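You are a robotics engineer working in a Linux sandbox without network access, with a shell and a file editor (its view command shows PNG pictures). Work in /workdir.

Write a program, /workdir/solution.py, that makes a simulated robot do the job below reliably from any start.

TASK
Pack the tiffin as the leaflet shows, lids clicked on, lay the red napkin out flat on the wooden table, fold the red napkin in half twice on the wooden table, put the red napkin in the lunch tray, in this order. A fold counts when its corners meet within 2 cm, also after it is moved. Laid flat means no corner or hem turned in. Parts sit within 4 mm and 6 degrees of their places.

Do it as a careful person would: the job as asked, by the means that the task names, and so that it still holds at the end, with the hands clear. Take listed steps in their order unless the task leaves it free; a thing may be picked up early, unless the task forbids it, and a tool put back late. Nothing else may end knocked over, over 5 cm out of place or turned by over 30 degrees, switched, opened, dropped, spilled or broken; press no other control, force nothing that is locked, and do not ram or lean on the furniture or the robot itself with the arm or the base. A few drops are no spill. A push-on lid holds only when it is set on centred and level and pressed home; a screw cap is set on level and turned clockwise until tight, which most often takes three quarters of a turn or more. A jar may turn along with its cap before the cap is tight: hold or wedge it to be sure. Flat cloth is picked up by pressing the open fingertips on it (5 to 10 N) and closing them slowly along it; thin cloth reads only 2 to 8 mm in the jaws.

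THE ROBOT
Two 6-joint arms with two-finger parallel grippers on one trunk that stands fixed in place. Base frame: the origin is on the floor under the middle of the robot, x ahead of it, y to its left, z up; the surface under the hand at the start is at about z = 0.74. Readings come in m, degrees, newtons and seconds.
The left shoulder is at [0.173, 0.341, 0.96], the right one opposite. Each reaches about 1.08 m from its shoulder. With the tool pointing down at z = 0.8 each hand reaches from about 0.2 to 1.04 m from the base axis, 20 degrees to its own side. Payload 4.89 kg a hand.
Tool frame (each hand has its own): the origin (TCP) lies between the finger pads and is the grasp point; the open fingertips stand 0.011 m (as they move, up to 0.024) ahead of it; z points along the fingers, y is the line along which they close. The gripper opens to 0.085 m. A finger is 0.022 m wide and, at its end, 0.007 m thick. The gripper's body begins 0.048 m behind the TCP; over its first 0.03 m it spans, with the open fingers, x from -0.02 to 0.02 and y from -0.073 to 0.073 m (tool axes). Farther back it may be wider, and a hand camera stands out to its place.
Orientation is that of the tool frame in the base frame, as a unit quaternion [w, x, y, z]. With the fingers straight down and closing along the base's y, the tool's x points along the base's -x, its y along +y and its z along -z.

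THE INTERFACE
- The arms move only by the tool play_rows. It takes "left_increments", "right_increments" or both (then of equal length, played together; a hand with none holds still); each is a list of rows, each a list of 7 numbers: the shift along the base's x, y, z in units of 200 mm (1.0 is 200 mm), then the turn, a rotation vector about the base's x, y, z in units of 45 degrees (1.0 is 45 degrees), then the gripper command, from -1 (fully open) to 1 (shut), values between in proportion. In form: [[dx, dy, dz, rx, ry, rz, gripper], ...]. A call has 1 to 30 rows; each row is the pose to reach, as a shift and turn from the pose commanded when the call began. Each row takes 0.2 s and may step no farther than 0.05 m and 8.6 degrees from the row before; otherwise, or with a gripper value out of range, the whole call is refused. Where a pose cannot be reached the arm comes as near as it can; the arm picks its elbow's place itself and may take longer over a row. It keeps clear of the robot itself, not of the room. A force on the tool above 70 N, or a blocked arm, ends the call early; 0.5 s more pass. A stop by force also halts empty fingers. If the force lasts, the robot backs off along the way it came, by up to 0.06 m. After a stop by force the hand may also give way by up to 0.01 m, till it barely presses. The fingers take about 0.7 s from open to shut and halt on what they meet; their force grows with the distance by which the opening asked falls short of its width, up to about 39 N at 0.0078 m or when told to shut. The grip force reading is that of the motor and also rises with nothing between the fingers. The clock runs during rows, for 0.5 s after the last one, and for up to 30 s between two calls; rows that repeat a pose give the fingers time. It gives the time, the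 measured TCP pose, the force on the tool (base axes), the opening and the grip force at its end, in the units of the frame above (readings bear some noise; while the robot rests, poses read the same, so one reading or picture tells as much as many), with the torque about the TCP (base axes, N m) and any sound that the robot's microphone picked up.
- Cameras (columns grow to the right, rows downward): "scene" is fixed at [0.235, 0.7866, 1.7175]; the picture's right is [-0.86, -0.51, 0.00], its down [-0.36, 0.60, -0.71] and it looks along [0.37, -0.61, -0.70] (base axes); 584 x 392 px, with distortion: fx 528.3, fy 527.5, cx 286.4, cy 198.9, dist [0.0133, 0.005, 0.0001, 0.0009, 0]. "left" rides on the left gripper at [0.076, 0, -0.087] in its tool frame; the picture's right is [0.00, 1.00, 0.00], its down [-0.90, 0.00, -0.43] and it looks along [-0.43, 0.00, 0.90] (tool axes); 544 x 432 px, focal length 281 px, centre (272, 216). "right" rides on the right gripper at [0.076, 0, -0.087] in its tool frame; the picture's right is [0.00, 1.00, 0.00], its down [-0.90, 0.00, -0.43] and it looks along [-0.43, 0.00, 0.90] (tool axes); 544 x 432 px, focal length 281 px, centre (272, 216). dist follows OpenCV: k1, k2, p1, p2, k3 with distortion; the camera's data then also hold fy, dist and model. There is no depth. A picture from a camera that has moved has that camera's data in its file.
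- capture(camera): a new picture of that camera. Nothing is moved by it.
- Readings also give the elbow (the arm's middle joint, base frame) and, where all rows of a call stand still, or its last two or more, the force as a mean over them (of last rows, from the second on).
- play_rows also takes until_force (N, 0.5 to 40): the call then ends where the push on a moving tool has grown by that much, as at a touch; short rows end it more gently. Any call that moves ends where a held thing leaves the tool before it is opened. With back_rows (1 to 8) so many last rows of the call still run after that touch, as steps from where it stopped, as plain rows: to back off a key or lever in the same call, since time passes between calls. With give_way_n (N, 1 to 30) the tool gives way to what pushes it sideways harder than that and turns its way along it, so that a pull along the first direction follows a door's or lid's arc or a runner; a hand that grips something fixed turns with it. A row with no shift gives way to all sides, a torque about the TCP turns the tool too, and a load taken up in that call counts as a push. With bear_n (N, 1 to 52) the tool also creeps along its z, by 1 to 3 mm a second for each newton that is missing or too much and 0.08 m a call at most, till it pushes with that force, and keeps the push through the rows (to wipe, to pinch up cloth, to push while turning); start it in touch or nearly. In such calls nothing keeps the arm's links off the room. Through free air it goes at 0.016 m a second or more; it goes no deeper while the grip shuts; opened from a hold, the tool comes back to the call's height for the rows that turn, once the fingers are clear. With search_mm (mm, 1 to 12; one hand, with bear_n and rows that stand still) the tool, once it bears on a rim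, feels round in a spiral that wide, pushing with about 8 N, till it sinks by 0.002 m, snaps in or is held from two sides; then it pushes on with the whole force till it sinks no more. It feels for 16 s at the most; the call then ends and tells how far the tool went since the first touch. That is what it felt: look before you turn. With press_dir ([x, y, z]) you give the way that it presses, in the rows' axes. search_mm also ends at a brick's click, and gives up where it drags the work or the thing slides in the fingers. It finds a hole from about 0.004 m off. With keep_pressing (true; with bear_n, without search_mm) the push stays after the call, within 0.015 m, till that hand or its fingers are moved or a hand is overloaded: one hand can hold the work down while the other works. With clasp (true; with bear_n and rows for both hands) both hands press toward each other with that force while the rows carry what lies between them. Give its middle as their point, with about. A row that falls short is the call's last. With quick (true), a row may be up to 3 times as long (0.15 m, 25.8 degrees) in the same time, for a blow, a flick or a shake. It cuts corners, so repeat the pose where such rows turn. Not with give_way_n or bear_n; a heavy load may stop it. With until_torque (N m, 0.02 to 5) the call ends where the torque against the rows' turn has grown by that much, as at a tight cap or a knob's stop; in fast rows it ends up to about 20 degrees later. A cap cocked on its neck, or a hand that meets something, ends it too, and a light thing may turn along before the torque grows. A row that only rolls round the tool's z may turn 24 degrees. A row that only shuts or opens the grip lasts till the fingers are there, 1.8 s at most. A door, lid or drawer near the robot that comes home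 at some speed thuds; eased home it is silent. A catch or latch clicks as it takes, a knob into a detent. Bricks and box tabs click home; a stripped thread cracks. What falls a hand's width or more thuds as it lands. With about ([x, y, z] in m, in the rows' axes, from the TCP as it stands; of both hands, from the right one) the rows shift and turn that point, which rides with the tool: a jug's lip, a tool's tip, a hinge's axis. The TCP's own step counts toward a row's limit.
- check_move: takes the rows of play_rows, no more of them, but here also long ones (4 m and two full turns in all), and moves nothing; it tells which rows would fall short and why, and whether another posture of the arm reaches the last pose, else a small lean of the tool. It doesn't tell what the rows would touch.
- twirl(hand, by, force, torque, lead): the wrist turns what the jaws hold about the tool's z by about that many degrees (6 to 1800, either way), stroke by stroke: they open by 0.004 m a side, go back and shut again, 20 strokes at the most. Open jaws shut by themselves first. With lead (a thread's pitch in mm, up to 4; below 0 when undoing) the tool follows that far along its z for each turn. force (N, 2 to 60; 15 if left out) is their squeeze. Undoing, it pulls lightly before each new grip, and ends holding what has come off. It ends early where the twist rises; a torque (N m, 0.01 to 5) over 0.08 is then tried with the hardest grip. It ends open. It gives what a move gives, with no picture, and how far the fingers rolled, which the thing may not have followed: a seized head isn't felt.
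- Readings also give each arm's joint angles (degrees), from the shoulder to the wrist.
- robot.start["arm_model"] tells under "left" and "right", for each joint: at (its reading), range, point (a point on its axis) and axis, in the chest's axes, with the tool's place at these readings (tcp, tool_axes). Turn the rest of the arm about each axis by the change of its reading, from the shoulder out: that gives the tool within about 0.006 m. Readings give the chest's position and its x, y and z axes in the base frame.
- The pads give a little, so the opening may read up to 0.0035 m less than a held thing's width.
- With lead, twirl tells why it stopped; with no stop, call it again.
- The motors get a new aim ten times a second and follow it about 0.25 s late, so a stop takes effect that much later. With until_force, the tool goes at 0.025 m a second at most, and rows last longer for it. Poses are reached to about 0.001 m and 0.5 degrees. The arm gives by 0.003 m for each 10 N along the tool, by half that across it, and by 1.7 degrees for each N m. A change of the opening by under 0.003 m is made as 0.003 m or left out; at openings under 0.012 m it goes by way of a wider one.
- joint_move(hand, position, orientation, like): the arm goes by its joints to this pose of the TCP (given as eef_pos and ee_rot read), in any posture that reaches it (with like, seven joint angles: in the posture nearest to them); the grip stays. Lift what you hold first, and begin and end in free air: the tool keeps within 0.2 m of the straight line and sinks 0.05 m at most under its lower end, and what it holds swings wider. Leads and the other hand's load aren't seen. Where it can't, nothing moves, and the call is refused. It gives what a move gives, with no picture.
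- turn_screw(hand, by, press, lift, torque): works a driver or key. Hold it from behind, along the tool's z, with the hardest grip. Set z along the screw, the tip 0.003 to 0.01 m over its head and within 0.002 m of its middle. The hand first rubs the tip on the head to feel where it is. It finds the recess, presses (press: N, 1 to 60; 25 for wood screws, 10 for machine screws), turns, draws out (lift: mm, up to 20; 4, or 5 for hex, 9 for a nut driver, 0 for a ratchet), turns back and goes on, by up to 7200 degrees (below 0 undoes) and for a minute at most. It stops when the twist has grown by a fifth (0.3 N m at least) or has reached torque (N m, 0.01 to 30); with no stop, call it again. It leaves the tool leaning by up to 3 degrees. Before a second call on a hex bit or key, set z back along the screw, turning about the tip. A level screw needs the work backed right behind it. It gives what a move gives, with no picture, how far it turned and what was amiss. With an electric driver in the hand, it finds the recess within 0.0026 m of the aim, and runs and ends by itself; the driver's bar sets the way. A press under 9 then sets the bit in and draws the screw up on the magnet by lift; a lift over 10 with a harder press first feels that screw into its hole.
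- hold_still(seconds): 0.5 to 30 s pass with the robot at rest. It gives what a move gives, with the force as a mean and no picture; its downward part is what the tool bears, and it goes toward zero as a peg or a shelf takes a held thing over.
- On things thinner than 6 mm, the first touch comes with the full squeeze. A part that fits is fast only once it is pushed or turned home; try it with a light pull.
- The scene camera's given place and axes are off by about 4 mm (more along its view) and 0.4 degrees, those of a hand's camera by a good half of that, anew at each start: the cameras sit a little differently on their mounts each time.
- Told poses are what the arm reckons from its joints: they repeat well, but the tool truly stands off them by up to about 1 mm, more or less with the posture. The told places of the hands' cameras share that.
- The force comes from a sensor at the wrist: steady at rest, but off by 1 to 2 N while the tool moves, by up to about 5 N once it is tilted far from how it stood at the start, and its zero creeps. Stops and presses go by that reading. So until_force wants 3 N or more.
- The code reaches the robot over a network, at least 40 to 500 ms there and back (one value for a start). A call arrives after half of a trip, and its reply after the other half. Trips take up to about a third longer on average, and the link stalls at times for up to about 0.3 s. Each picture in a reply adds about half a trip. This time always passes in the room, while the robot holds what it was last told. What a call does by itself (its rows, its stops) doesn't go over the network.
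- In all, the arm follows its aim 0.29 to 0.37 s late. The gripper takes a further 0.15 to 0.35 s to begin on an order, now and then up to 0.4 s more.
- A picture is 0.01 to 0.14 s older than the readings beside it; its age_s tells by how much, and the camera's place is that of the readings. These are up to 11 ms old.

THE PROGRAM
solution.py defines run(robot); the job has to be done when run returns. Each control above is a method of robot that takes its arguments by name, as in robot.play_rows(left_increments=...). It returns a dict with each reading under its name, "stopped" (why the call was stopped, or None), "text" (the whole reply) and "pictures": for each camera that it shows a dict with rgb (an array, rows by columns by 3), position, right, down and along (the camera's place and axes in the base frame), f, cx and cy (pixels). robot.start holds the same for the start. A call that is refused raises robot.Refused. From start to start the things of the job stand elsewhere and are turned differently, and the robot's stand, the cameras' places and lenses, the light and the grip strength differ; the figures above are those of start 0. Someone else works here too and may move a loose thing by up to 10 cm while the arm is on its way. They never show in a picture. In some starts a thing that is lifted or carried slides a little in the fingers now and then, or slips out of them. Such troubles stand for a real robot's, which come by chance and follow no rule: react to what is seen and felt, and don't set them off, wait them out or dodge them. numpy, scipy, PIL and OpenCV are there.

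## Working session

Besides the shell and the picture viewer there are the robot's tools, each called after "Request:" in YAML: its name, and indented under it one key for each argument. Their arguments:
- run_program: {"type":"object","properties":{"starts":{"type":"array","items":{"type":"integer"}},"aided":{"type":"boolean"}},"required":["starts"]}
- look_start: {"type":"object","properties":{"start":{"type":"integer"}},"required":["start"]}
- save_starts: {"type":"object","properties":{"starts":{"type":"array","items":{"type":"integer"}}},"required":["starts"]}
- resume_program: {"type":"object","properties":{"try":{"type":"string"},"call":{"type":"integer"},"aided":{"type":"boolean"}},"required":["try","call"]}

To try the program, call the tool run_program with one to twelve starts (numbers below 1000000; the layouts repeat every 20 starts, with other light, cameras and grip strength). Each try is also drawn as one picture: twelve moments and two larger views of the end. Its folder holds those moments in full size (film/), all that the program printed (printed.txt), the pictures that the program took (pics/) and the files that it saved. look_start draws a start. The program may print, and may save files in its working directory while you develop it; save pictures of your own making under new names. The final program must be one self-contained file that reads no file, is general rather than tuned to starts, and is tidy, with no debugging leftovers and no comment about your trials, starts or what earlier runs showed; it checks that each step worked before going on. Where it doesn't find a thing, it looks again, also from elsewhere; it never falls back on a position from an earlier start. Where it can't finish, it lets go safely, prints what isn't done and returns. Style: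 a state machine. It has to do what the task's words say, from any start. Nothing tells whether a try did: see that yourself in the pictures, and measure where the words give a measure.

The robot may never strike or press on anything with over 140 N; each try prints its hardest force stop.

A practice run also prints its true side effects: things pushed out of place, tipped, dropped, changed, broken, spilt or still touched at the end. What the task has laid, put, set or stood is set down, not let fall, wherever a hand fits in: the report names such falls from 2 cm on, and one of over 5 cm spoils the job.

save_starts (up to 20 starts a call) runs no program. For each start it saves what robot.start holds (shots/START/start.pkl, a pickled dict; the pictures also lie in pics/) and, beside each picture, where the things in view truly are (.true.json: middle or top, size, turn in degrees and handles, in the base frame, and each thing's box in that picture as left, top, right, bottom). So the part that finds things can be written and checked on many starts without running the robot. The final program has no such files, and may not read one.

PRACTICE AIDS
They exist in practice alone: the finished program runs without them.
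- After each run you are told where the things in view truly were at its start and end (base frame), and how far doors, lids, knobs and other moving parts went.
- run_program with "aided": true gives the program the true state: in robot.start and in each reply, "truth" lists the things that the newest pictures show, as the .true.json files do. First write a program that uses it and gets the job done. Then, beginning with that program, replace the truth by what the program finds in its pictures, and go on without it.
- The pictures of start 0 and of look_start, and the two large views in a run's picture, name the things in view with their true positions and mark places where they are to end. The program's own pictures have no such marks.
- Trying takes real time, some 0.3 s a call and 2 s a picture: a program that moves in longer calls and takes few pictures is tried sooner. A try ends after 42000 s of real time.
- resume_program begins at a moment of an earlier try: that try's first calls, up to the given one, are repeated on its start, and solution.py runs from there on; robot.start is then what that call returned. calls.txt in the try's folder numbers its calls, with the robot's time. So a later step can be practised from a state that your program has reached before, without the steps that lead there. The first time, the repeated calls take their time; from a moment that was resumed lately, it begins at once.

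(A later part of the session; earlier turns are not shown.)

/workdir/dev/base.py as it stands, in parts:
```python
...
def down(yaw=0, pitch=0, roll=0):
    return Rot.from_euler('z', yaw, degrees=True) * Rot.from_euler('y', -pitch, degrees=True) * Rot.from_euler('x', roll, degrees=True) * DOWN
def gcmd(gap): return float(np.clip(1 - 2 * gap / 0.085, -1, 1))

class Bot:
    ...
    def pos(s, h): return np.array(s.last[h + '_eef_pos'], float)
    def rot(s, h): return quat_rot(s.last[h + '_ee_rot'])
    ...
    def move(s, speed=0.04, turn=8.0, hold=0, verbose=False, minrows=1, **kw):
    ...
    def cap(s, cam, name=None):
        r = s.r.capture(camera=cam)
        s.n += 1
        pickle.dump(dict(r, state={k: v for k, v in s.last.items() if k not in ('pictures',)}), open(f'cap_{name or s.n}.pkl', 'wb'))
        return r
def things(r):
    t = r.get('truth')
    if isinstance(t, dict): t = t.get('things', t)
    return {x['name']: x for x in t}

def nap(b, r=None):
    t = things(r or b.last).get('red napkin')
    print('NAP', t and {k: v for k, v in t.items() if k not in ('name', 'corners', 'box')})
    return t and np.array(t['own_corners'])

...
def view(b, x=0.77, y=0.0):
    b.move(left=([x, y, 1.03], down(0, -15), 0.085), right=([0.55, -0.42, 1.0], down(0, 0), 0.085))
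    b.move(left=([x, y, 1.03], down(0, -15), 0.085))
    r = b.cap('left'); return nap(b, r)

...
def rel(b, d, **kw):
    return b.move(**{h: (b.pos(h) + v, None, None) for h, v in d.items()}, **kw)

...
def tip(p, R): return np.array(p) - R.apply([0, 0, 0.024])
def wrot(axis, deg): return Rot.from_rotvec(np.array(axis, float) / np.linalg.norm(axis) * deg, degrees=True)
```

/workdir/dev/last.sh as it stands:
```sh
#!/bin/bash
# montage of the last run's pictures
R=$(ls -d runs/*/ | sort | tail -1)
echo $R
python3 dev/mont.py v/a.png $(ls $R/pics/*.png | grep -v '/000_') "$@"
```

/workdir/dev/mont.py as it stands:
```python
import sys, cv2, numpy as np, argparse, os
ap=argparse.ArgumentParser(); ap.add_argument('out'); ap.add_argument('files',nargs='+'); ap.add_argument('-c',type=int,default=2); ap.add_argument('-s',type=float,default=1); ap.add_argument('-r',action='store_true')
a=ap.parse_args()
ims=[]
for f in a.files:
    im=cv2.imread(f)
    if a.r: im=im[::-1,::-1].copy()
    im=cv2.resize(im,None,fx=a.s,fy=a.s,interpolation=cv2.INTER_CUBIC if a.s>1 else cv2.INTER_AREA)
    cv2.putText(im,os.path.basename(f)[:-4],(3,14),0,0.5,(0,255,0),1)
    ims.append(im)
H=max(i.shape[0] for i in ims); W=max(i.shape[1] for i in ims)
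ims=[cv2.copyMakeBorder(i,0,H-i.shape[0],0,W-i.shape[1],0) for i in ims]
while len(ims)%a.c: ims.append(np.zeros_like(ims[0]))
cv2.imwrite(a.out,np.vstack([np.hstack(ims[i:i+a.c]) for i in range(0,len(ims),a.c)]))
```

Request:
resume_program:
  try: "runs/008_start0"
  call: 56
  aided: true

```text
start 0: the program ran to its end; ended at 181 s after 48 calls; force stops 0; side effects: none; picture: runs/009_start0/film.png
truly, at the start (base frame, m): bottom tiffin tin middle [0.676, 0.269, 0.771], turned -90.0 degrees; mini mayo tub middle [0.575, 0.343, 0.762], turned 104.0 degrees; cooling ring middle [0.681, 0.401, 0.758], turned -90.0 degrees; cutlet tin middle [0.814, 0.269, 0.773], turned -90.0 degrees; white tub lid middle [0.556, 0.26, 0.755], turned -48.0 degrees; tiffin lid middle [0.814, 0.399, 0.765], turned -90.0 degrees; red napkin middle [0.734, 0.007, 0.754], its own corners [[0.901, 0.091, 0.741], [0.894, -0.089, 0.744], [0.569, -0.078, 0.741], [0.573, 0.087, 0.742]], 40% lying open; wooden table top [0.892, 0.005, 0.74], turned -90.0 degrees; lunch tray top [0.665, -0.324, 0.744], turned -89.0 degrees; lunch tray middle [0.665, -0.324, 0.749], turned -89.0 degrees
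truly, at the end (base frame, m): bottom tiffin tin middle [0.676, 0.269, 0.771], turned -90.0 degrees; mini mayo tub middle [0.575, 0.343, 0.762], turned 104.0 degrees; cooling ring middle [0.681, 0.401, 0.758], turned -90.0 degrees; cutlet tin middle [0.814, 0.269, 0.773], turned -90.0 degrees; white tub lid middle [0.556, 0.26, 0.755], turned -48.0 degrees; tiffin lid middle [0.814, 0.399, 0.765], turned -90.0 degrees; red napkin middle [0.75, 0.003, 0.742], its own corners [[0.656, 0.171, 0.741], [0.681, -0.174, 0.746], [0.673, -0.16, 0.751], [0.659, 0.155, 0.747]], 49% lying open; wooden table top [0.892, 0.005, 0.74], turned -90.0 degrees; lunch tray top [0.665, -0.325, 0.744], turned -90.0 degrees; lunch tray middle [0.665, -0.325, 0.749], turned -90.0 degrees; tiffin leaflet middle [1.081, 0.125, 0.873], turned -90.0 degrees; tiffin board middle [0.706, 0.333, 0.744], turned -90.0 degrees
6 left p=[0.7147, -0.1004, 0.781] F=[0.0, -0.1, -0.9] T=[0.02, -0.01, 0.0] gap=0.0016 gf=33.6 stop=None {}
NAP {'centre': [0.764, -0.003, 0.743], 'top_z': 0.772, 'own_corners': [[0.674, 0.166, 0.741], [0.689, -0.174, 0.748], [0.676, -0.15, 0.751], [0.685, 0.16, 0.748]], 'lies_open': 0.49}
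##### hard 30
t=127.6 left p=[0.7183, -0.0413, 0.7655] F=[0.4, 0.7, 30.6] T=[0.0, 0.16, -0.04] gap=0.0077 gf=11.3 stop=None {}
t=129.6 left p=[0.7151, -0.0399, 0.7737] F=[-0.5, -0.3, -0.9] T=[0.04, -0.09, -0.02] gap=0.0019 gf=38.5 stop=None {}
NAP {'centre': [0.755, -0.009, 0.743], 'top_z': 0.769, 'own_corners': [[0.662, 0.148, 0.741], [0.673, -0.161, 0.745], [0.663, -0.15, 0.752], [0.673, 0.143, 0.748]], 'lies_open': 0.46}
t=134.4 left p=[0.7151, -0.04, 0.7897] F=[0.3, 0.3, -0.3] T=[-0.04, 0.03, -0.02] gap=0.0397 gf=0.1 stop=stopped in row 3 (left hand): the held thing left the tool; the commanded pose is now the measured one {'stopped in row 3 (left hand)': 'the held thing left the tool; the commanded pose is now the measured one'}
##### edge scoop
t=142.1 left p=[0.7712, -0.1487, 0.7655] F=[0.1, -2.3, 6.1] T=[0.05, -0.01, -0.02] gap=0.0019 gf=28.8 stop=None {}
t=143.4 left p=[0.7706, -0.1475, 0.7869] F=[0.2, 0.0, -0.9] T=[-0.01, 0.02, -0.03] gap=0.0019 gf=28.5 stop=None {}
NAP {'centre': [0.756, -0.01, 0.743], 'top_z': 0.774, 'own_corners': [[0.661, 0.148, 0.741], [0.677, -0.173, 0.748], [0.669, -0.157, 0.752], [0.672, 0.143, 0.748]], 'lies_open': 0.47}
##### edge sym
t=157.2 left p=[0.7711, 0.1647, 0.7657] F=[-0.9, 1.7, 5.9] T=[-0.13, -0.01, -0.02] gap=0.0013 gf=35.6 stop=None {}
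t=158.6 left p=[0.77, 0.1644, 0.7869] F=[-0.4, -0.1, -0.6] T=[0.0, -0.08, -0.01] gap=0.0013 gf=34.6 stop=None {}
NAP {'centre': [0.754, 0.003, 0.743], 'top_z': 0.768, 'own_corners': [[0.658, 0.167, 0.741], [0.682, -0.174, 0.747], [0.675, -0.158, 0.752], [0.671, 0.165, 0.759]], 'lies_open': 0.49}
##### straddle
t=171.6 left p=[0.6982, 0.0593, 0.7656] F=[-1.3, 1.4, 8.8] T=[0.16, 0.03, -0.04] gap=0.0019 gf=35.5 stop=None {}
t=172.9 left p=[0.6968, 0.0592, 0.7857] F=[0.0, -0.2, -1.0] T=[0.01, -0.01, -0.01] gap=0.0016 gf=35.4 stop=None {}
NAP {'centre': [0.75, -0.002, 0.744], 'top_z': 0.776, 'own_corners': [[0.648, 0.151, 0.741], [0.682, -0.175, 0.746], [0.673, -0.16, 0.751], [0.654, 0.131, 0.747]], 'lies_open': 0.49}
NAP {'centre': [0.75, 0.003, 0.742], 'top_z': 0.757, 'own_corners': [[0.656, 0.171, 0.741], [0.681, -0.174, 0.746], [0.673, -0.16, 0.751], [0.659, 0.155, 0.747]], 'lies_open': 0.49}
```

```bash
cd /workdir; dev/last.sh -c 4 -r -s 0.85; cut -c1-220 $(ls -d runs/*/ | tail -1)/printed.txt | head -8
```

```text
runs/009_start0/
##### hard 15
t=109.2 left p=[0.7167, -0.1008, 0.7654] F=[0.1, 1.3, 14.7] T=[0.05, 0.07, 0.0] gap=0.0019 gf=33.2 stop=None {}
t=110.6 left p=[0.7147, -0.1004, 0.781] F=[0.0, -0.1, -0.9] T=[0.02, -0.01, 0.0] gap=0.0016 gf=33.6 stop=None {}
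NAP {'centre': [0.764, -0.003, 0.743], 'top_z': 0.772, 'own_corners': [[0.674, 0.166, 0.741], [0.689, -0.174, 0.748], [0.676, -0.15, 0.751], [0.685, 0.16, 0.748]], 'lies_open': 0.49}
##### hard 30
t=127.6 left p=[0.7183, -0.0413, 0.7655] F=[0.4, 0.7, 30.6] T=[0.0, 0.16, -0.04] gap=0.0077 gf=11.3 stop=None {}
t=129.6 left p=[0.7151, -0.0399, 0.7737] F=[-0.5, -0.3, -0.9] T=[0.04, -0.09, -0.02] gap=0.0019 gf=38.5 stop=None {}
NAP {'centre': [0.755, -0.009, 0.743], 'top_z': 0.769, 'own_corners': [[0.662, 0.148, 0.741], [0.673, -0.161, 0.745], [0.663, -0.15, 0.752], [0.673, 0.143, 0.748]], 'lies_open': 0.46}
```

View /workdir/v/a.png

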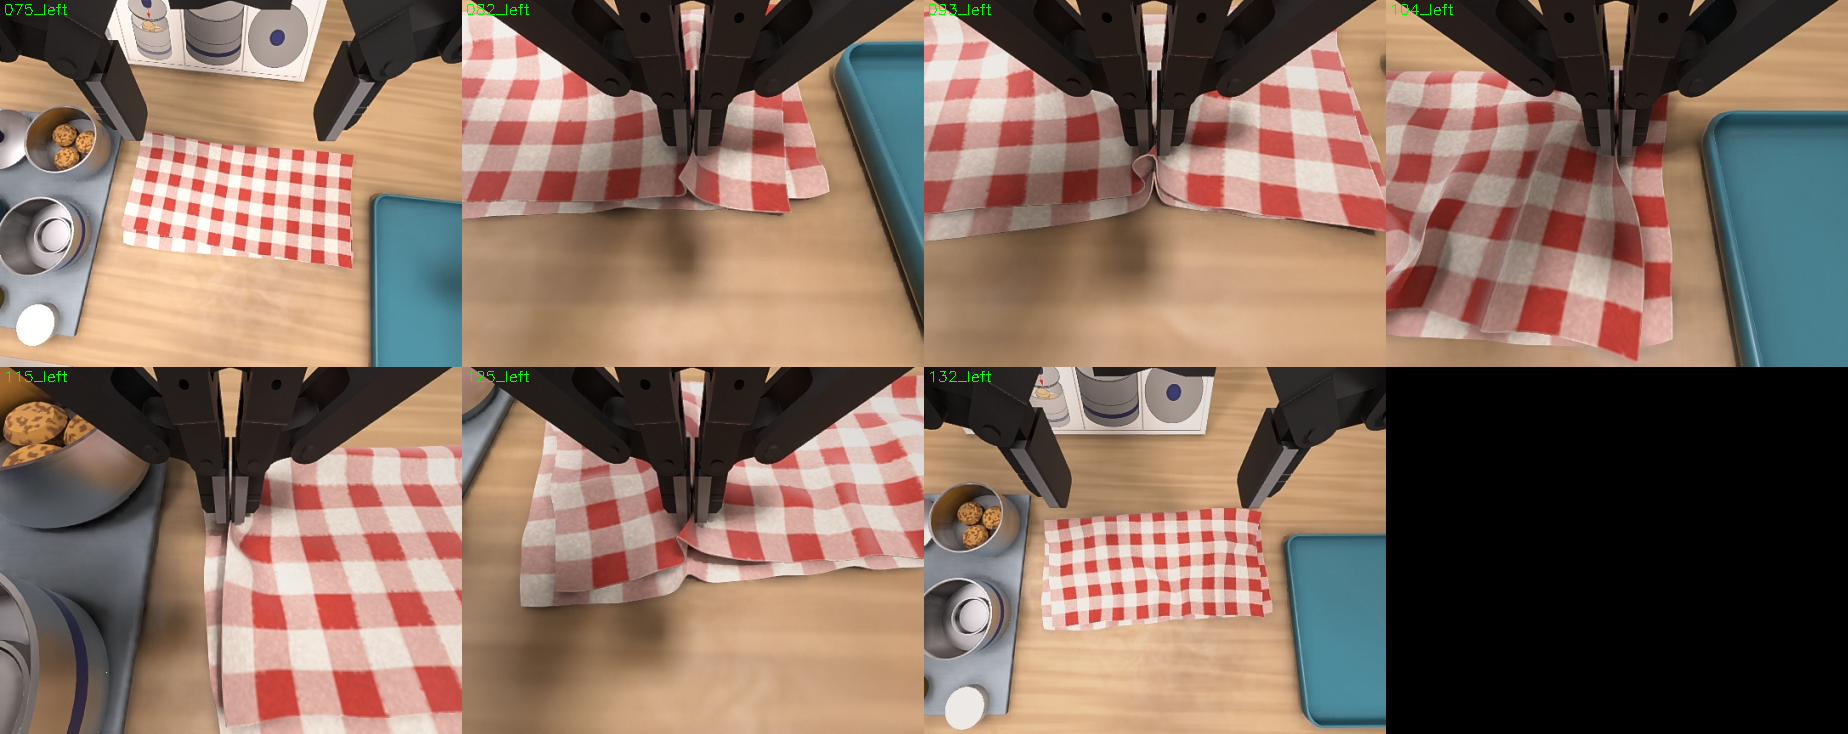

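```bash
cd /workdir; cat > dev/e3.py <<'E'
def test(b, name, xy, yaw, f, gap, n=6, shift=(0,0), roll=0, up=0.05):
    print('#####', name)
    h = 'left'
    b.quiet = True
    b.move(left=([*xy, 0.80], down(yaw, 0, roll), gap))
    b.move(left=([*xy, 0.769 - 0.011 * (gap / 0.085) ** 2], down(yaw, 0, roll), gap), speed=0.02)
    b.quiet = False
    b.move(left=(None, None, None), minrows=8, bear_n=f)
    b.move(left=(b.pos(h) + [*shift, 0], None, 0.0), minrows=n, hold=1, bear_n=f)
    rel(b, dict(left=[0,0,up]), speed=0.015)
    nap(b, b.cap('left')); b.cap('right')
    b.quiet = True
    rel(b, dict(left=[0,0,0.006-up]), speed=0.015)
    b.move(left=(None, None, gap))
    rel(b, dict(left=[0,0,0.04]), speed=0.02)
def run(robot):
    b = Bot(robot)
    b.move(right=([0.56, -0.08, 0.80], down(20, 50), 0.085))
    test(b, 'wide 85', [0.715, 0.0], 0, 8, 0.085, n=10)
    test(b, 'scoop tilt', [0.77, 0.165], 0, 6, 0.06, shift=(0, -0.03), roll=-3, n=8)
    test(b, 'wide 65', [0.715, -0.08], 0, 8, 0.065, n=8)
    view(b, 0.76)
E
cat dev/base.py dev/e3.py > solution.py
```

```text
(no output)
```

Request:
resume_program:
  try: "runs/008_start0"
  call: 56
  aided: true

```text
start 0: the program ran to its end; ended at 155 s after 34 calls; force stops 0; side effects: none; picture: runs/010_start0/film.png
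truly, at the start (base frame, m): bottom tiffin tin middle [0.676, 0.269, 0.771], turned -90.0 degrees; mini mayo tub middle [0.575, 0.343, 0.762], turned 104.0 degrees; cooling ring middle [0.681, 0.401, 0.758], turned -90.0 degrees; cutlet tin middle [0.814, 0.269, 0.773], turned -90.0 degrees; white tub lid middle [0.556, 0.26, 0.755], turned -48.0 degrees; tiffin lid middle [0.814, 0.399, 0.765], turned -90.0 degrees; red napkin middle [0.734, 0.007, 0.754], its own corners [[0.901, 0.091, 0.741], [0.894, -0.089, 0.744], [0.569, -0.078, 0.741], [0.573, 0.087, 0.742]], 40% lying open; wooden table top [0.892, 0.005, 0.74], turned -90.0 degrees; lunch tray top [0.665, -0.324, 0.744], turned -89.0 degrees; lunch tray middle [0.665, -0.324, 0.749], turned -89.0 degrees
truly, at the end (base frame, m): bottom tiffin tin middle [0.676, 0.269, 0.771], turned -90.0 degrees; mini mayo tub middle [0.575, 0.343, 0.762], turned 104.0 degrees; cooling ring middle [0.681, 0.401, 0.758], turned -90.0 degrees; cutlet tin middle [0.814, 0.269, 0.773], turned -90.0 degrees; white tub lid middle [0.556, 0.26, 0.755], turned -48.0 degrees; tiffin lid middle [0.814, 0.399, 0.765], turned -90.0 degrees; red napkin middle [0.749, 0.004, 0.745], its own corners [[0.653, 0.145, 0.741], [0.677, -0.118, 0.741], [0.645, -0.115, 0.741], [0.667, 0.139, 0.746]], 43% lying open; wooden table top [0.892, 0.005, 0.74], turned -90.0 degrees; lunch tray top [0.665, -0.324, 0.744], turned -89.0 degrees; lunch tray middle [0.665, -0.324, 0.749], turned -89.0 degrees; tiffin leaflet middle [1.081, 0.125, 0.873], turned -90.0 degrees; tiffin board middle [0.706, 0.333, 0.744], turned -90.0 degrees
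t=103.3 right p=[0.5592, -0.0798, 0.8001] F=[-0.4, -1.3, 0.7] T=[0.12, 0.06, 0.15] gap=0.0851 gf=0.1 stop=None {}
##### wide 85
t=109.0 left p=[0.7152, 0.0002, 0.7521] F=[-3.0, 0.9, 8.4] T=[0.07, -0.06, 0.01] gap=0.0858 gf=1.3 stop=None {}
t=114.9 left p=[0.7155, 0.0001, 0.7659] F=[-1.7, 1.0, 8.9] T=[0.07, -0.04, 0.01] gap=0.0109 gf=31.7 stop=None {}
t=116.5 left p=[0.7148, -0.0, 0.8123] F=[0.0, 0.3, -0.7] T=[-0.06, 0.0, -0.02] gap=0.0109 gf=31.2 stop=None {}
NAP {'centre': [0.753, 0.004, 0.751], 'top_z': 0.816, 'own_corners': [[0.651, 0.13, 0.741], [0.667, -0.138, 0.742], [0.644, -0.104, 0.744], [0.658, 0.12, 0.748]], 'lies_open': 0.44}
##### scoop tilt
t=126.3 left p=[0.7697, 0.1644, 0.7602] F=[-1.7, 0.8, 6.2] T=[0.19, 0.11, 0.1] gap=0.0608 gf=1.2 stop=None {}
t=128.8 left p=[0.7704, 0.1349, 0.7653] F=[-0.1, 1.6, 5.9] T=[0.01, -0.01, 0.0] gap=0.0016 gf=27.2 stop=None {}
t=130.3 left p=[0.7697, 0.1341, 0.8121] F=[-0.3, 0.1, -0.8] T=[-0.03, -0.06, 0.0] gap=0.0016 gf=27.2 stop=None {}
NAP {'centre': [0.753, 0.006, 0.747], 'top_z': 0.801, 'own_corners': [[0.659, 0.146, 0.741], [0.668, -0.139, 0.746], [0.644, -0.113, 0.746], [0.676, 0.14, 0.748]], 'lies_open': 0.44}
##### wide 65
t=140.3 left p=[0.7158, -0.0795, 0.7591] F=[0.0, 0.5, 7.5] T=[-0.12, 0.12, -0.02] gap=0.0653 gf=2.2 stop=None {}
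t=144.6 left p=[0.7164, -0.0801, 0.7655] F=[-0.2, -1.3, 8.0] T=[0.05, 0.1, 0.02] gap=0.0026 gf=38.7 stop=None {}
t=146.2 left p=[0.7153, -0.079, 0.8109] F=[0.0, 0.1, -1.0] T=[0.0, -0.01, -0.02] gap=0.0026 gf=38.8 stop=None {}
NAP {'centre': [0.748, 0.005, 0.756], 'top_z': 0.814, 'own_corners': [[0.653, 0.145, 0.741], [0.675, -0.088, 0.746], [0.649, -0.09, 0.787], [0.667, 0.14, 0.746]], 'lies_open': 0.39}
NAP {'centre': [0.749, 0.004, 0.745], 'top_z': 0.772, 'own_corners': [[0.653, 0.145, 0.741], [0.677, -0.118, 0.741], [0.645, -0.115, 0.741], [0.667, 0.139, 0.746]], 'lies_open': 0.43}
```

```bash
cd /workdir; dev/last.sh -c 4 -r -s 0.85
```

```text
runs/010_start0/
```

View /workdir/v/a.png

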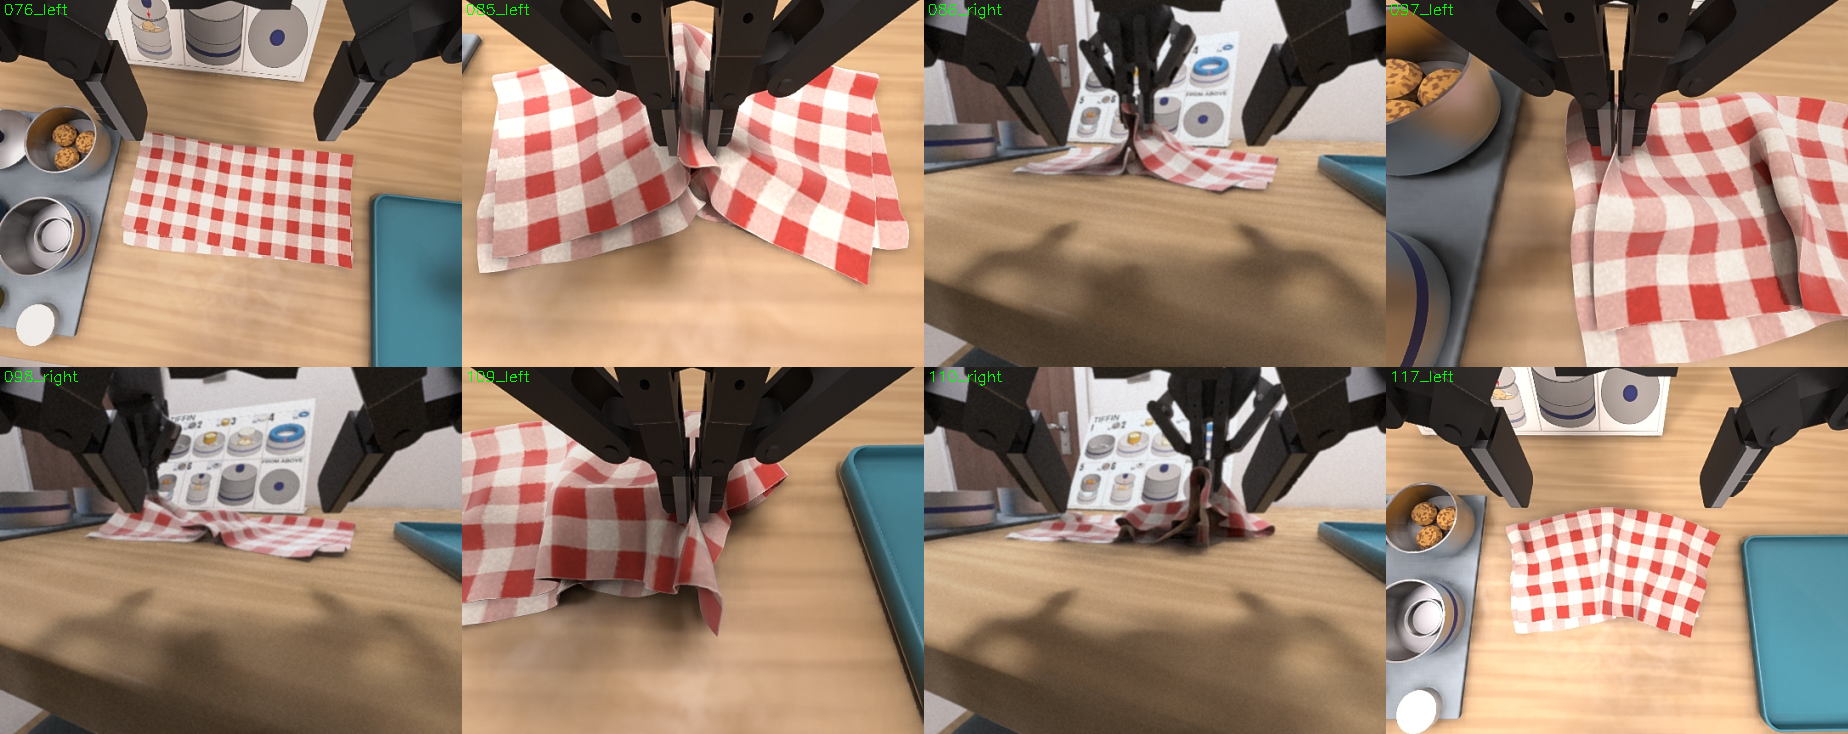

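```bash
cd /workdir; cat > dev/e3.py <<'E'
def widths(b, tag):
    c = np.array(things(b.last)['red napkin']['own_corners'])
    l = b.last
    print(tag, 'B %.3f %.3f T %.3f %.3f' % (c[0,1], c[1,1], c[3,1], c[2,1]), 'wB %.3f wT %.3f' % (c[0,1]-c[1,1], c[3,1]-c[2,1]), l['left_finger_gap'], l['left_finger_force'], l['left_contact_force'], l['left_eef_pos'][2], l['time_s'], l['stopped'])
def test(b, xy, f, gaps, n=2, pitch=0):
    print('#####', f, gaps)
    h = 'left'; gap = gaps[0]
    b.quiet = True
    b.move(left=([*xy, 0.79], down(0, pitch), gap))
    b.move(left=([*xy, 0.767 - 0.012 * (gap / 0.085) ** 2], down(0, pitch), gap), speed=0.02)
    b.move(left=(None, None, None), minrows=5, bear_n=f); widths(b, gap)
    for g in gaps[1:]:
        b.move(left=(None, None, g), minrows=n, bear_n=f); widths(b, g)
    b.move(left=(None, None, gap), minrows=3, bear_n=f); widths(b, 'reopen')
    rel(b, dict(left=[0,0,0.04]), speed=0.02)
def run(robot):
    b = Bot(robot)
    test(b, [0.715, 0.0], 20, [0.06, 0.05, 0.04, 0.03, 0.015])
    test(b, [0.715, 0.0], 10, [0.06, 0.05, 0.04, 0.03, 0.015])
    test(b, [0.715, 0.0], 4, [0.06, 0.05, 0.04, 0.03, 0.015])
E
cat dev/base.py dev/e3.py > solution.py
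```

```text
(no output)
```

Request:
resume_program:
  try: "runs/008_start0"
  call: 56
  aided: true

```text
start 0: the program ran to its end; ended at 161 s after 27 calls; force stops 0; side effects: none; picture: runs/011_start0/film.png
truly, at the start (base frame, m): bottom tiffin tin middle [0.676, 0.269, 0.771], turned -90.0 degrees; mini mayo tub middle [0.575, 0.343, 0.762], turned 104.0 degrees; cooling ring middle [0.681, 0.401, 0.758], turned -90.0 degrees; cutlet tin middle [0.814, 0.269, 0.773], turned -90.0 degrees; white tub lid middle [0.556, 0.26, 0.755], turned -48.0 degrees; tiffin lid middle [0.814, 0.399, 0.765], turned -90.0 degrees; red napkin middle [0.734, 0.007, 0.754], its own corners [[0.901, 0.091, 0.741], [0.894, -0.089, 0.744], [0.569, -0.078, 0.741], [0.573, 0.087, 0.742]], 40% lying open; wooden table top [0.892, 0.005, 0.74], turned -90.0 degrees; lunch tray top [0.665, -0.324, 0.744], turned -89.0 degrees; lunch tray middle [0.665, -0.324, 0.749], turned -89.0 degrees
truly, at the end (base frame, m): bottom tiffin tin middle [0.676, 0.269, 0.771], turned -90.0 degrees; mini mayo tub middle [0.575, 0.343, 0.762], turned 104.0 degrees; cooling ring middle [0.681, 0.401, 0.758], turned -90.0 degrees; cutlet tin middle [0.814, 0.269, 0.773], turned -90.0 degrees; white tub lid middle [0.556, 0.26, 0.755], turned -48.0 degrees; tiffin lid middle [0.814, 0.399, 0.765], turned -90.0 degrees; red napkin middle [0.758, 0.002, 0.743], its own corners [[0.656, 0.147, 0.741], [0.673, -0.156, 0.745], [0.662, -0.145, 0.752], [0.678, 0.154, 0.747]], 48% lying open; wooden table top [0.892, 0.005, 0.74], turned -90.0 degrees; lunch tray top [0.665, -0.324, 0.744], turned -89.0 degrees; lunch tray middle [0.665, -0.324, 0.749], turned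 -89.0 degrees; tiffin board middle [0.706, 0.333, 0.744], turned -90.0 degrees; tiffin leaflet middle [1.081, 0.125, 0.873], turned -90.0 degrees
##### 20 [0.06, 0.05, 0.04, 0.03, 0.015]
0.06 B 0.172 -0.176 T 0.178 -0.173 wB 0.348 wT 0.351 0.0624 6.7 [-4.1, 0.0, 19.6] 0.7595 105.9 None
0.05 B 0.166 -0.171 T 0.172 -0.168 wB 0.337 wT 0.340 0.0506 5.5 [-0.6, -0.4, 20.4] 0.7625 107.6 None
0.04 B 0.150 -0.158 T 0.158 -0.155 wB 0.308 wT 0.313 0.0397 5.0 [-0.2, -0.7, 22.4] 0.7633 110.8 None
0.03 B 0.147 -0.153 T 0.155 -0.149 wB 0.300 wT 0.304 0.0333 3.7 [1.3, -0.2, 19.4] 0.7638 117.8 None
0.015 B 0.146 -0.151 T 0.153 -0.145 wB 0.297 wT 0.298 0.0134 4.7 [0.0, 2.6, 21.2] 0.7658 120.0 None
reopen B 0.160 -0.154 T 0.166 -0.147 wB 0.314 wT 0.313 0.0624 3.1 [-0.3, 0.3, 9.9] 0.758 131.3 None
t=132.4 left p=[0.7147, -0.0005, 0.7909] F=[0.7, -0.6, -0.8] T=[0.09, 0.1, -0.02] gap=0.0602 gf=0.0 stop=stopped in row 3 (left hand): the held thing left the tool; the commanded pose is now the measured one {'stopped in row 3 (left hand)': 'the held thing left the tool; the commanded pose is now the measured one'}
##### 10 [0.06, 0.05, 0.04, 0.03, 0.015]
0.06 B 0.160 -0.164 T 0.166 -0.157 wB 0.324 wT 0.323 0.0608 3.0 [-1.8, 0.9, 10.3] 0.7599 136.2 None
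0.05 B 0.158 -0.163 T 0.164 -0.156 wB 0.321 wT 0.320 0.0496 2.8 [-0.4, 2.0, 11.7] 0.7625 138.2 None
0.04 B 0.152 -0.160 T 0.158 -0.150 wB 0.312 wT 0.308 0.04 2.9 [0.7, 2.1, 11.7] 0.7638 140.1 None
0.03 B 0.145 -0.154 T 0.152 -0.143 wB 0.299 wT 0.295 0.0291 1.7 [0.3, 2.2, 10.9] 0.7649 141.6 None
0.015 B 0.133 -0.145 T 0.141 -0.133 wB 0.278 wT 0.274 0.0141 2.0 [0.2, 1.9, 9.2] 0.7659 143.6 None
reopen B 0.158 -0.164 T 0.164 -0.154 wB 0.322 wT 0.318 0.0608 1.9 [-0.5, 0.8, 5.9] 0.7598 145.7 None
##### 4 [0.06, 0.05, 0.04, 0.03, 0.015]
0.06 B 0.158 -0.164 T 0.164 -0.154 wB 0.322 wT 0.318 0.0608 1.0 [-0.8, 0.6, 3.6] 0.7603 150.8 None
0.05 B 0.155 -0.163 T 0.161 -0.153 wB 0.318 wT 0.314 0.0496 1.2 [-0.1, -1.4, 5.2] 0.7625 152.7 None
0.04 B 0.149 -0.157 T 0.156 -0.146 wB 0.306 wT 0.302 0.0397 2.0 [0.1, -1.3, 6.3] 0.764 154.3 None
0.03 B 0.142 -0.151 T 0.149 -0.140 wB 0.293 wT 0.289 0.0288 0.5 [1.0, -0.1, 3.4] 0.7649 156.0 None
0.015 B 0.131 -0.141 T 0.139 -0.129 wB 0.272 wT 0.268 0.0131 0.7 [0.0, -0.9, 3.3] 0.7656 157.7 None
reopen B 0.147 -0.156 T 0.154 -0.145 wB 0.303 wT 0.299 0.0605 0.3 [-0.4, -0.1, 0.7] 0.7605 159.8 None
```

```bash
cd /workdir; cat >> dev/base.py <<'E'
def widths(b, tag, h='left'):
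    t = things(b.last).get('red napkin')
    if not t: return print(tag, 'no truth')
    c = np.array(t['own_corners'])
    l = b.last
    print(tag, c[:, :].round(3).tolist(), 'wB %.3f wT %.3f' % (c[0,1]-c[1,1], c[3,1]-c[2,1]), l[h+'_finger_gap'], l[h+'_finger_force'], l[h+'_contact_force'], l[h+'_eef_pos'][2], l['time_s'], l['stopped'])
E
cat > dev/e3.py <<'E'
def run(robot):
    b = Bot(robot); b.quiet = True
    xy = [0.765, 0.0]; gap = 0.06
    b.move(left=([*xy, 0.79], down(0), gap), right=([0.52, -0.2, 0.84], down(40, 50), 0.085))
    b.move(left=([*xy, 0.767 - 0.012 * (gap / 0.085) ** 2], down(0), gap), speed=0.02)
    b.move(left=(None, None, None), minrows=5, bear_n=18); widths(b, gap)
    b.move(left=(None, None, 0.045), minrows=3, bear_n=18); widths(b, 45)
    b.move(left=(None, None, 0.015), minrows=5, bear_n=8); widths(b, 15); b.cap('left')
    b.move(left=(None, None, 0.0), minrows=1, hold=1, bear_n=8); widths(b, 0); b.cap('left')
    rel(b, dict(left=[0,0,0.10]), speed=0.015); widths(b, 'up'); b.cap('right')
    rel(b, dict(left=[0,0.08,0.07]), speed=0.015); widths(b, 'up'); b.cap('right')
    b.move(right=([0.5, -0.35, 0.9], down(45, 45), 0.085))
    rel(b, dict(left=[0,-0.19,-0.162]), speed=0.015); widths(b, 'dn'); b.cap('right')
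    b.move(left=(None, None, 0.04), minrows=1, hold=1)
    rel(b, dict(left=[0,-0.03,0.08]), speed=0.02)
    c = view(b, 0.76)
    b.move(left=([0.6, 0.1, 0.86], down(0), 0.0), right=([0.6, -0.2, 1.0], down(90, 55), 0.085))
    b.cap('right')
    b.move(left=([0.6, 0.1, 0.86], down(90), 0.05))
    b.cap('right')
E
cat dev/base.py dev/e3.py > solution.py
```

```text
(no output)
```

Request:
resume_program:
  try: "runs/008_start0"
  call: 56
  aided: true

```text
start 0: the program ran to its end; ended at 142 s after 24 calls; force stops 0; side effects: none; picture: runs/012_start0/film.png
truly, at the start (base frame, m): bottom tiffin tin middle [0.676, 0.269, 0.771], turned -90.0 degrees; mini mayo tub middle [0.575, 0.343, 0.762], turned 104.0 degrees; cooling ring middle [0.681, 0.401, 0.758], turned -90.0 degrees; cutlet tin middle [0.814, 0.269, 0.773], turned -90.0 degrees; white tub lid middle [0.556, 0.26, 0.755], turned -48.0 degrees; tiffin lid middle [0.814, 0.399, 0.765], turned -90.0 degrees; red napkin middle [0.734, 0.007, 0.754], its own corners [[0.901, 0.091, 0.741], [0.894, -0.089, 0.744], [0.569, -0.078, 0.741], [0.573, 0.087, 0.742]], 40% lying open; wooden table top [0.892, 0.005, 0.74], turned -90.0 degrees; lunch tray top [0.665, -0.324, 0.744], turned -89.0 degrees; lunch tray middle [0.665, -0.324, 0.749], turned -89.0 degrees
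truly, at the end (base frame, m): bottom tiffin tin middle [0.676, 0.269, 0.771], turned -90.0 degrees; mini mayo tub middle [0.575, 0.343, 0.762], turned 104.0 degrees; cooling ring middle [0.681, 0.401, 0.758], turned -90.0 degrees; cutlet tin middle [0.814, 0.269, 0.773], turned -90.0 degrees; white tub lid middle [0.556, 0.26, 0.755], turned -48.0 degrees; tiffin lid middle [0.814, 0.399, 0.765], turned -90.0 degrees; red napkin middle [0.764, -0.021, 0.754], its own corners [[0.733, 0.111, 0.741], [0.701, -0.076, 0.741], [0.679, 0.047, 0.742], [0.731, 0.05, 0.75]], 23% lying open; wooden table top [0.892, 0.005, 0.74], turned -90.0 degrees; lunch tray top [0.665, -0.324, 0.744], turned -89.0 degrees; tiffin board middle [0.706, 0.333, 0.744], turned -90.0 degrees; lunch tray middle [0.665, -0.324, 0.749], turned -89.0 degrees
0.06 [[0.677, 0.166, 0.741], [0.691, -0.172, 0.744], [0.683, -0.169, 0.751], [0.701, 0.172, 0.747]] wB 0.338 wT 0.341 0.0605 7.8 [-1.4, 0.4, 19.2] 0.7596 106.9 None
45 [[0.676, 0.157, 0.741], [0.691, -0.168, 0.744], [0.684, -0.164, 0.751], [0.7, 0.163, 0.747]] wB 0.325 wT 0.327 0.0464 4.7 [-0.3, -2.8, 19.8] 0.7623 109.2 None
15 [[0.678, 0.15, 0.741], [0.69, -0.156, 0.744], [0.683, -0.149, 0.751], [0.702, 0.157, 0.748]] wB 0.306 wT 0.306 0.0147 4.0 [-0.5, 0.7, 8.3] 0.7656 111.8 None
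0 [[0.68, 0.149, 0.741], [0.69, -0.156, 0.744], [0.682, -0.15, 0.751], [0.705, 0.153, 0.748]] wB 0.305 wT 0.303 0.008 10.0 [1.0, -0.2, 7.4] 0.7674 117.8 None
up [[0.704, 0.118, 0.741], [0.692, -0.135, 0.748], [0.674, -0.105, 0.748], [0.729, 0.117, 0.748]] wB 0.253 wT 0.222 0.0016 38.9 [-0.5, -0.2, -0.7] 0.8633 120.0 None
up [[0.708, 0.118, 0.741], [0.712, -0.061, 0.751], [0.675, 0.083, 0.742], [0.735, 0.105, 0.742]] wB 0.179 wT 0.022 0.0016 38.9 [-0.8, 0.0, -1.2] 0.933 122.4 None
dn [[0.734, 0.111, 0.741], [0.703, -0.077, 0.741], [0.679, 0.045, 0.741], [0.729, 0.048, 0.758]] wB 0.188 wT 0.003 0.0016 38.5 [-0.1, 0.5, 2.5] 0.7719 128.5 None
NAP {'centre': [0.764, -0.021, 0.754], 'top_z': 0.787, 'own_corners': [[0.733, 0.111, 0.741], [0.701, -0.076, 0.741], [0.679, 0.047, 0.742], [0.731, 0.05, 0.75]], 'lies_open': 0.23}
```

```bash
cd /workdir; dev/last.sh -c 3 -r
```

```text
runs/012_start0/
```

View /workdir/v/a.png

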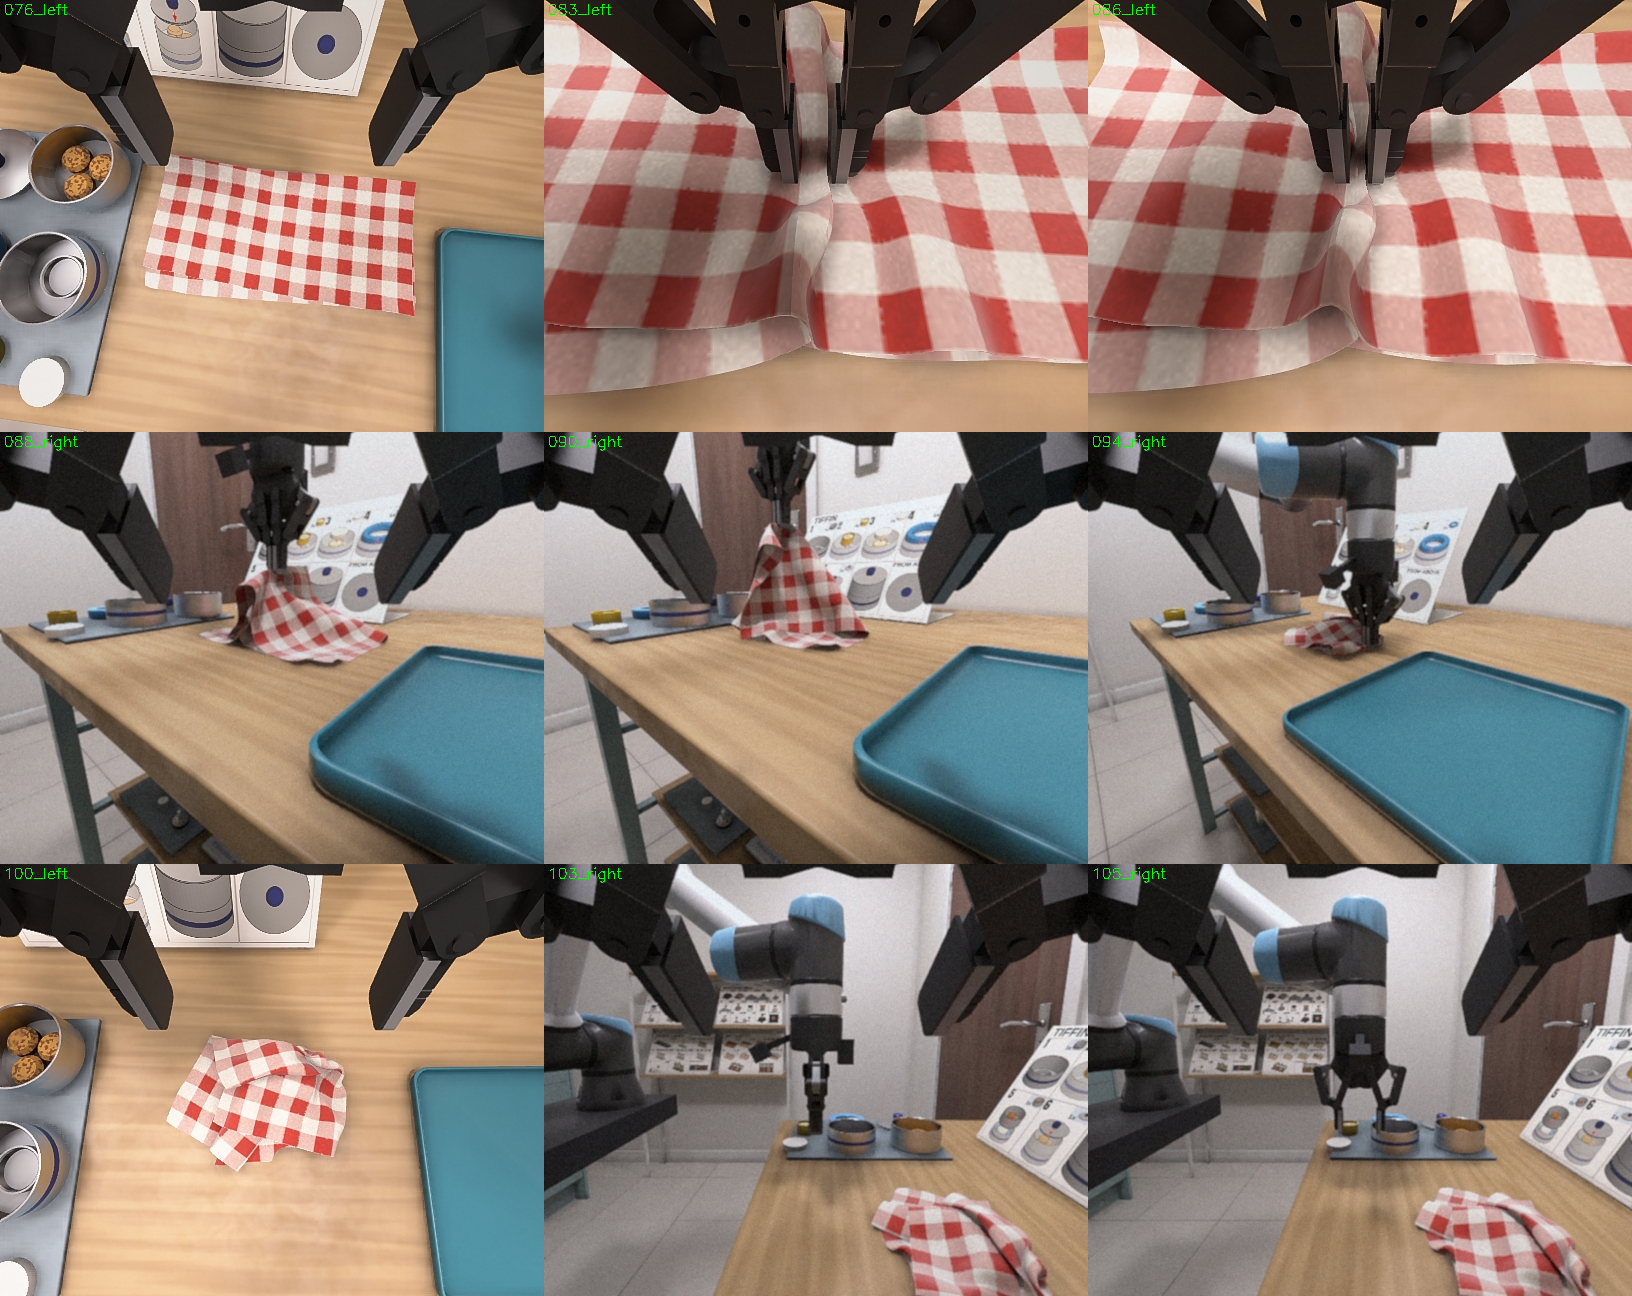

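```bash
cd /workdir; cat >> dev/base.py <<'E'
def check(b, **goals):
    args = {}
    for h, (p, R) in goals.items():
        args[h + '_increments'] = [[*map(float, (np.array(p) - b.pos(h)) / 0.2), *map(float, (R * b.rot(h).inv()).as_rotvec(degrees=True) / 45), gcmd(b.gap[h])]]
    r = b.r.check_move(**args)
    return r
E
cat > dev/e3.py <<'E'
def run(robot):
    b = Bot(robot)
    gap = 0.06
    Rr = lambda l: wrot([0, 1, 0], l) * down(178)
    Rl = lambda l: wrot([0, 1, 0], -l) * down(0)
    b.move(left=([0.62, 0.1, 0.86], Rl(15), gap), right=([0.8, -0.25, 0.9], down(-90), gap))
    print(check(b, right=([0.85, -0.1, 0.86], Rr(15))))
    b.move(right=([0.8, -0.25, 0.9], down(0), gap))
    b.move(right=([0.8, -0.25, 0.9], down(90), gap))
    print(check(b, right=([0.85, -0.1, 0.86], Rr(15)))['text'])
    for l1, l2 in [(0, 0), (10, 10), (15, 15), (25, 0), (25, 10), (35, 0)]:
        print(l1, l2, check(b, left=(tip([0.712, 0, 0.742], Rl(l1)), Rl(l1)), right=(tip([0.835, 0, 0.742], Rr(l2)), Rr(l2)))['text'])
    for l1, l2 in [(0, 0), (5, 5), (10, 10), (15, 15)]:
        A = wrot([1,0,0], -l1) * down(-90); B = wrot([1,0,0], l2) * down(90)
        print('side', l1, l2, check(b, left=(tip([0.7, 0.065, 0.742], A), A), right=(tip([0.7, -0.065, 0.742], B), B))['text'])
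E
cat dev/base.py dev/e3.py > solution.py
```

```text
(no output)
```

Request:
run_program:
  starts: [0]
  aided: true

```text
start 0: the program ran to its end; ended at 11 s after 15 calls; force stops 0; side effects: none; picture: runs/013_start0/film.png
truly, at the start (base frame, m): bottom tiffin tin middle [0.676, 0.269, 0.771], turned -90.0 degrees; mini mayo tub middle [0.575, 0.343, 0.762], turned 104.0 degrees; cooling ring middle [0.681, 0.401, 0.758], turned -90.0 degrees; cutlet tin middle [0.814, 0.269, 0.773], turned -90.0 degrees; white tub lid middle [0.556, 0.26, 0.755], turned -48.0 degrees; tiffin lid middle [0.814, 0.399, 0.765], turned -90.0 degrees; red napkin middle [0.734, 0.007, 0.754], its own corners [[0.901, 0.091, 0.741], [0.894, -0.089, 0.744], [0.569, -0.078, 0.741], [0.573, 0.087, 0.742]], 40% lying open; wooden table top [0.892, 0.005, 0.74], turned -90.0 degrees; lunch tray top [0.665, -0.324, 0.744], turned -89.0 degrees; lunch tray middle [0.665, -0.324, 0.749], turned -89.0 degrees
truly, at the end (base frame, m): bottom tiffin tin middle [0.676, 0.269, 0.771], turned -90.0 degrees; mini mayo tub middle [0.575, 0.343, 0.762], turned 104.0 degrees; cooling ring middle [0.681, 0.401, 0.758], turned -90.0 degrees; cutlet tin middle [0.814, 0.269, 0.773], turned -90.0 degrees; white tub lid middle [0.556, 0.26, 0.755], turned -48.0 degrees; tiffin lid middle [0.814, 0.399, 0.765], turned -90.0 degrees; red napkin middle [0.734, 0.007, 0.754], its own corners [[0.901, 0.091, 0.741], [0.894, -0.089, 0.744], [0.569, -0.078, 0.741], [0.573, 0.087, 0.742]], 40% lying open; wooden table top [0.892, 0.005, 0.74], turned -90.0 degrees; lunch tray top [0.665, -0.324, 0.744], turned -89.0 degrees; lunch tray middle [0.665, -0.324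, 0.749], turned -89.0 degrees; tiffin board middle [0.706, 0.333, 0.744], turned -90.0 degrees
egrees; another posture of the arm reaches the last pose)', 'truth': [{'name': 'bottom tiffin tin', 'centre': [0.676, 0.269, 0.771], 'size': [0.104, 0.104, 0.046], 'yaw': -90.0, 'tilt': 0, 'foot_top_z': [0.748, 0.794]}, {'name': 'mini mayo tub', 'centre': [0.575, 0.343, 0.762], 'size': [0.044, 0.044, 0.028], 'yaw': 104.0, 'tilt': 0, 'foot_top_z': [0.748, 0.776]}, {'name': 'cooling ring', 'centre': [0.681, 0.401, 0.758], 'size': [0.094, 0.094, 0.021], 'yaw': -90.0, 'tilt': 0, 'foot_top_z': [0.748, 0.769]}, {'name': 'cutlet tin', 'centre': [0.814, 0.269, 0.773], 'size': [0.104, 0.104, 0.05], 'yaw': -90.0, 'tilt': 0, 'foot_top_z': [0.748, 0.798]}, {'name': 'white tub lid', 'centre': [0.556, 0.26, 0.755], 'size': [0.052, 0.052, 0.014], 'yaw': -48.0, 'tilt': 0, 'foot_top_z': [0.748, 0.761]}, {'name': 'tiffin lid', 'centre': [0.814, 0.399, 0.765], 'size': [0.104, 0.104, 0.034], 'yaw': -90.0, 'tilt': 0, 'foot_top_z': [0.748, 0.782]}, {'name': 'red napkin', 'centre': [0.734, 0.007, 0.754], 'corners': [[0.573, 0.087, 0.742], [0.569, -0.078, 0.741], [0.894, -0.089, 0.744], [0.901, 0.091, 0.741]], 'top_z': 0.791, 'own_corners': [[0.901, 0.091, 0.741], [0.894, -0.089, 0.744], [0.569, -0.078, 0.741], [0.573, 0.087, 0.742]], 'lies_open': 0.4}, {'name': 'wooden table', 'top': [0.892, 0.005, 0.74], 'size': [0.94, 0.773], 'yaw': -90.0}, {'name': 'lunch tray', 'top': [0.665, -0.324, 0.744], 'size': [0.237, 0.262], 'yaw': -89.0}, {'name': 'lunch tray', 'centre': [0.665, -0.324, 0.749], 'size': [0.245, 0.27, 0.018], 'yaw': -89.0, 'tilt': 0, 'foot_top_z': [0.74, 0.758]}, {'name': 'tiffin board', 'centre': [0.706, 0.333, 0.744], 'size': [0.245, 0.33, 0.008], 'yaw': -90.0, 'tilt': 0, 'foot_top_z': [0.74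, 0.748]}], 'pictures': {}}
t=7.2 right p=[0.7998, -0.2496, 0.9002] F=[0.3, -0.5, 0.3] T=[0.06, 0.04, -0.01] gap=0.0605 gf=0.1 stop=None {}
t=10.3 right p=[0.7998, -0.2496, 0.9] F=[0.5, -0.2, 0.8] T=[0.03, 0.07, 0.0] gap=0.0605 gf=0.0 stop=None {}
every row is in reach
0 0 every row is in reach
10 10 every row is in reach
15 15 right hand would fall short: row 1 (row 1: joint 3 at its end (1 is at the shoulder); short by 0.026 m and 8.0 degrees; no clear posture reaches the last pose from here; it does with the tool turned by [20.0, -22.0, -5.0] degrees about the base axes)
25 0 every row is in reach
25 10 every row is in reach
35 0 every row is in reach
side 0 0 every row is in reach
side 5 5 every row is in reach
side 10 10 every row is in reach
side 15 15 every row is in reach
```

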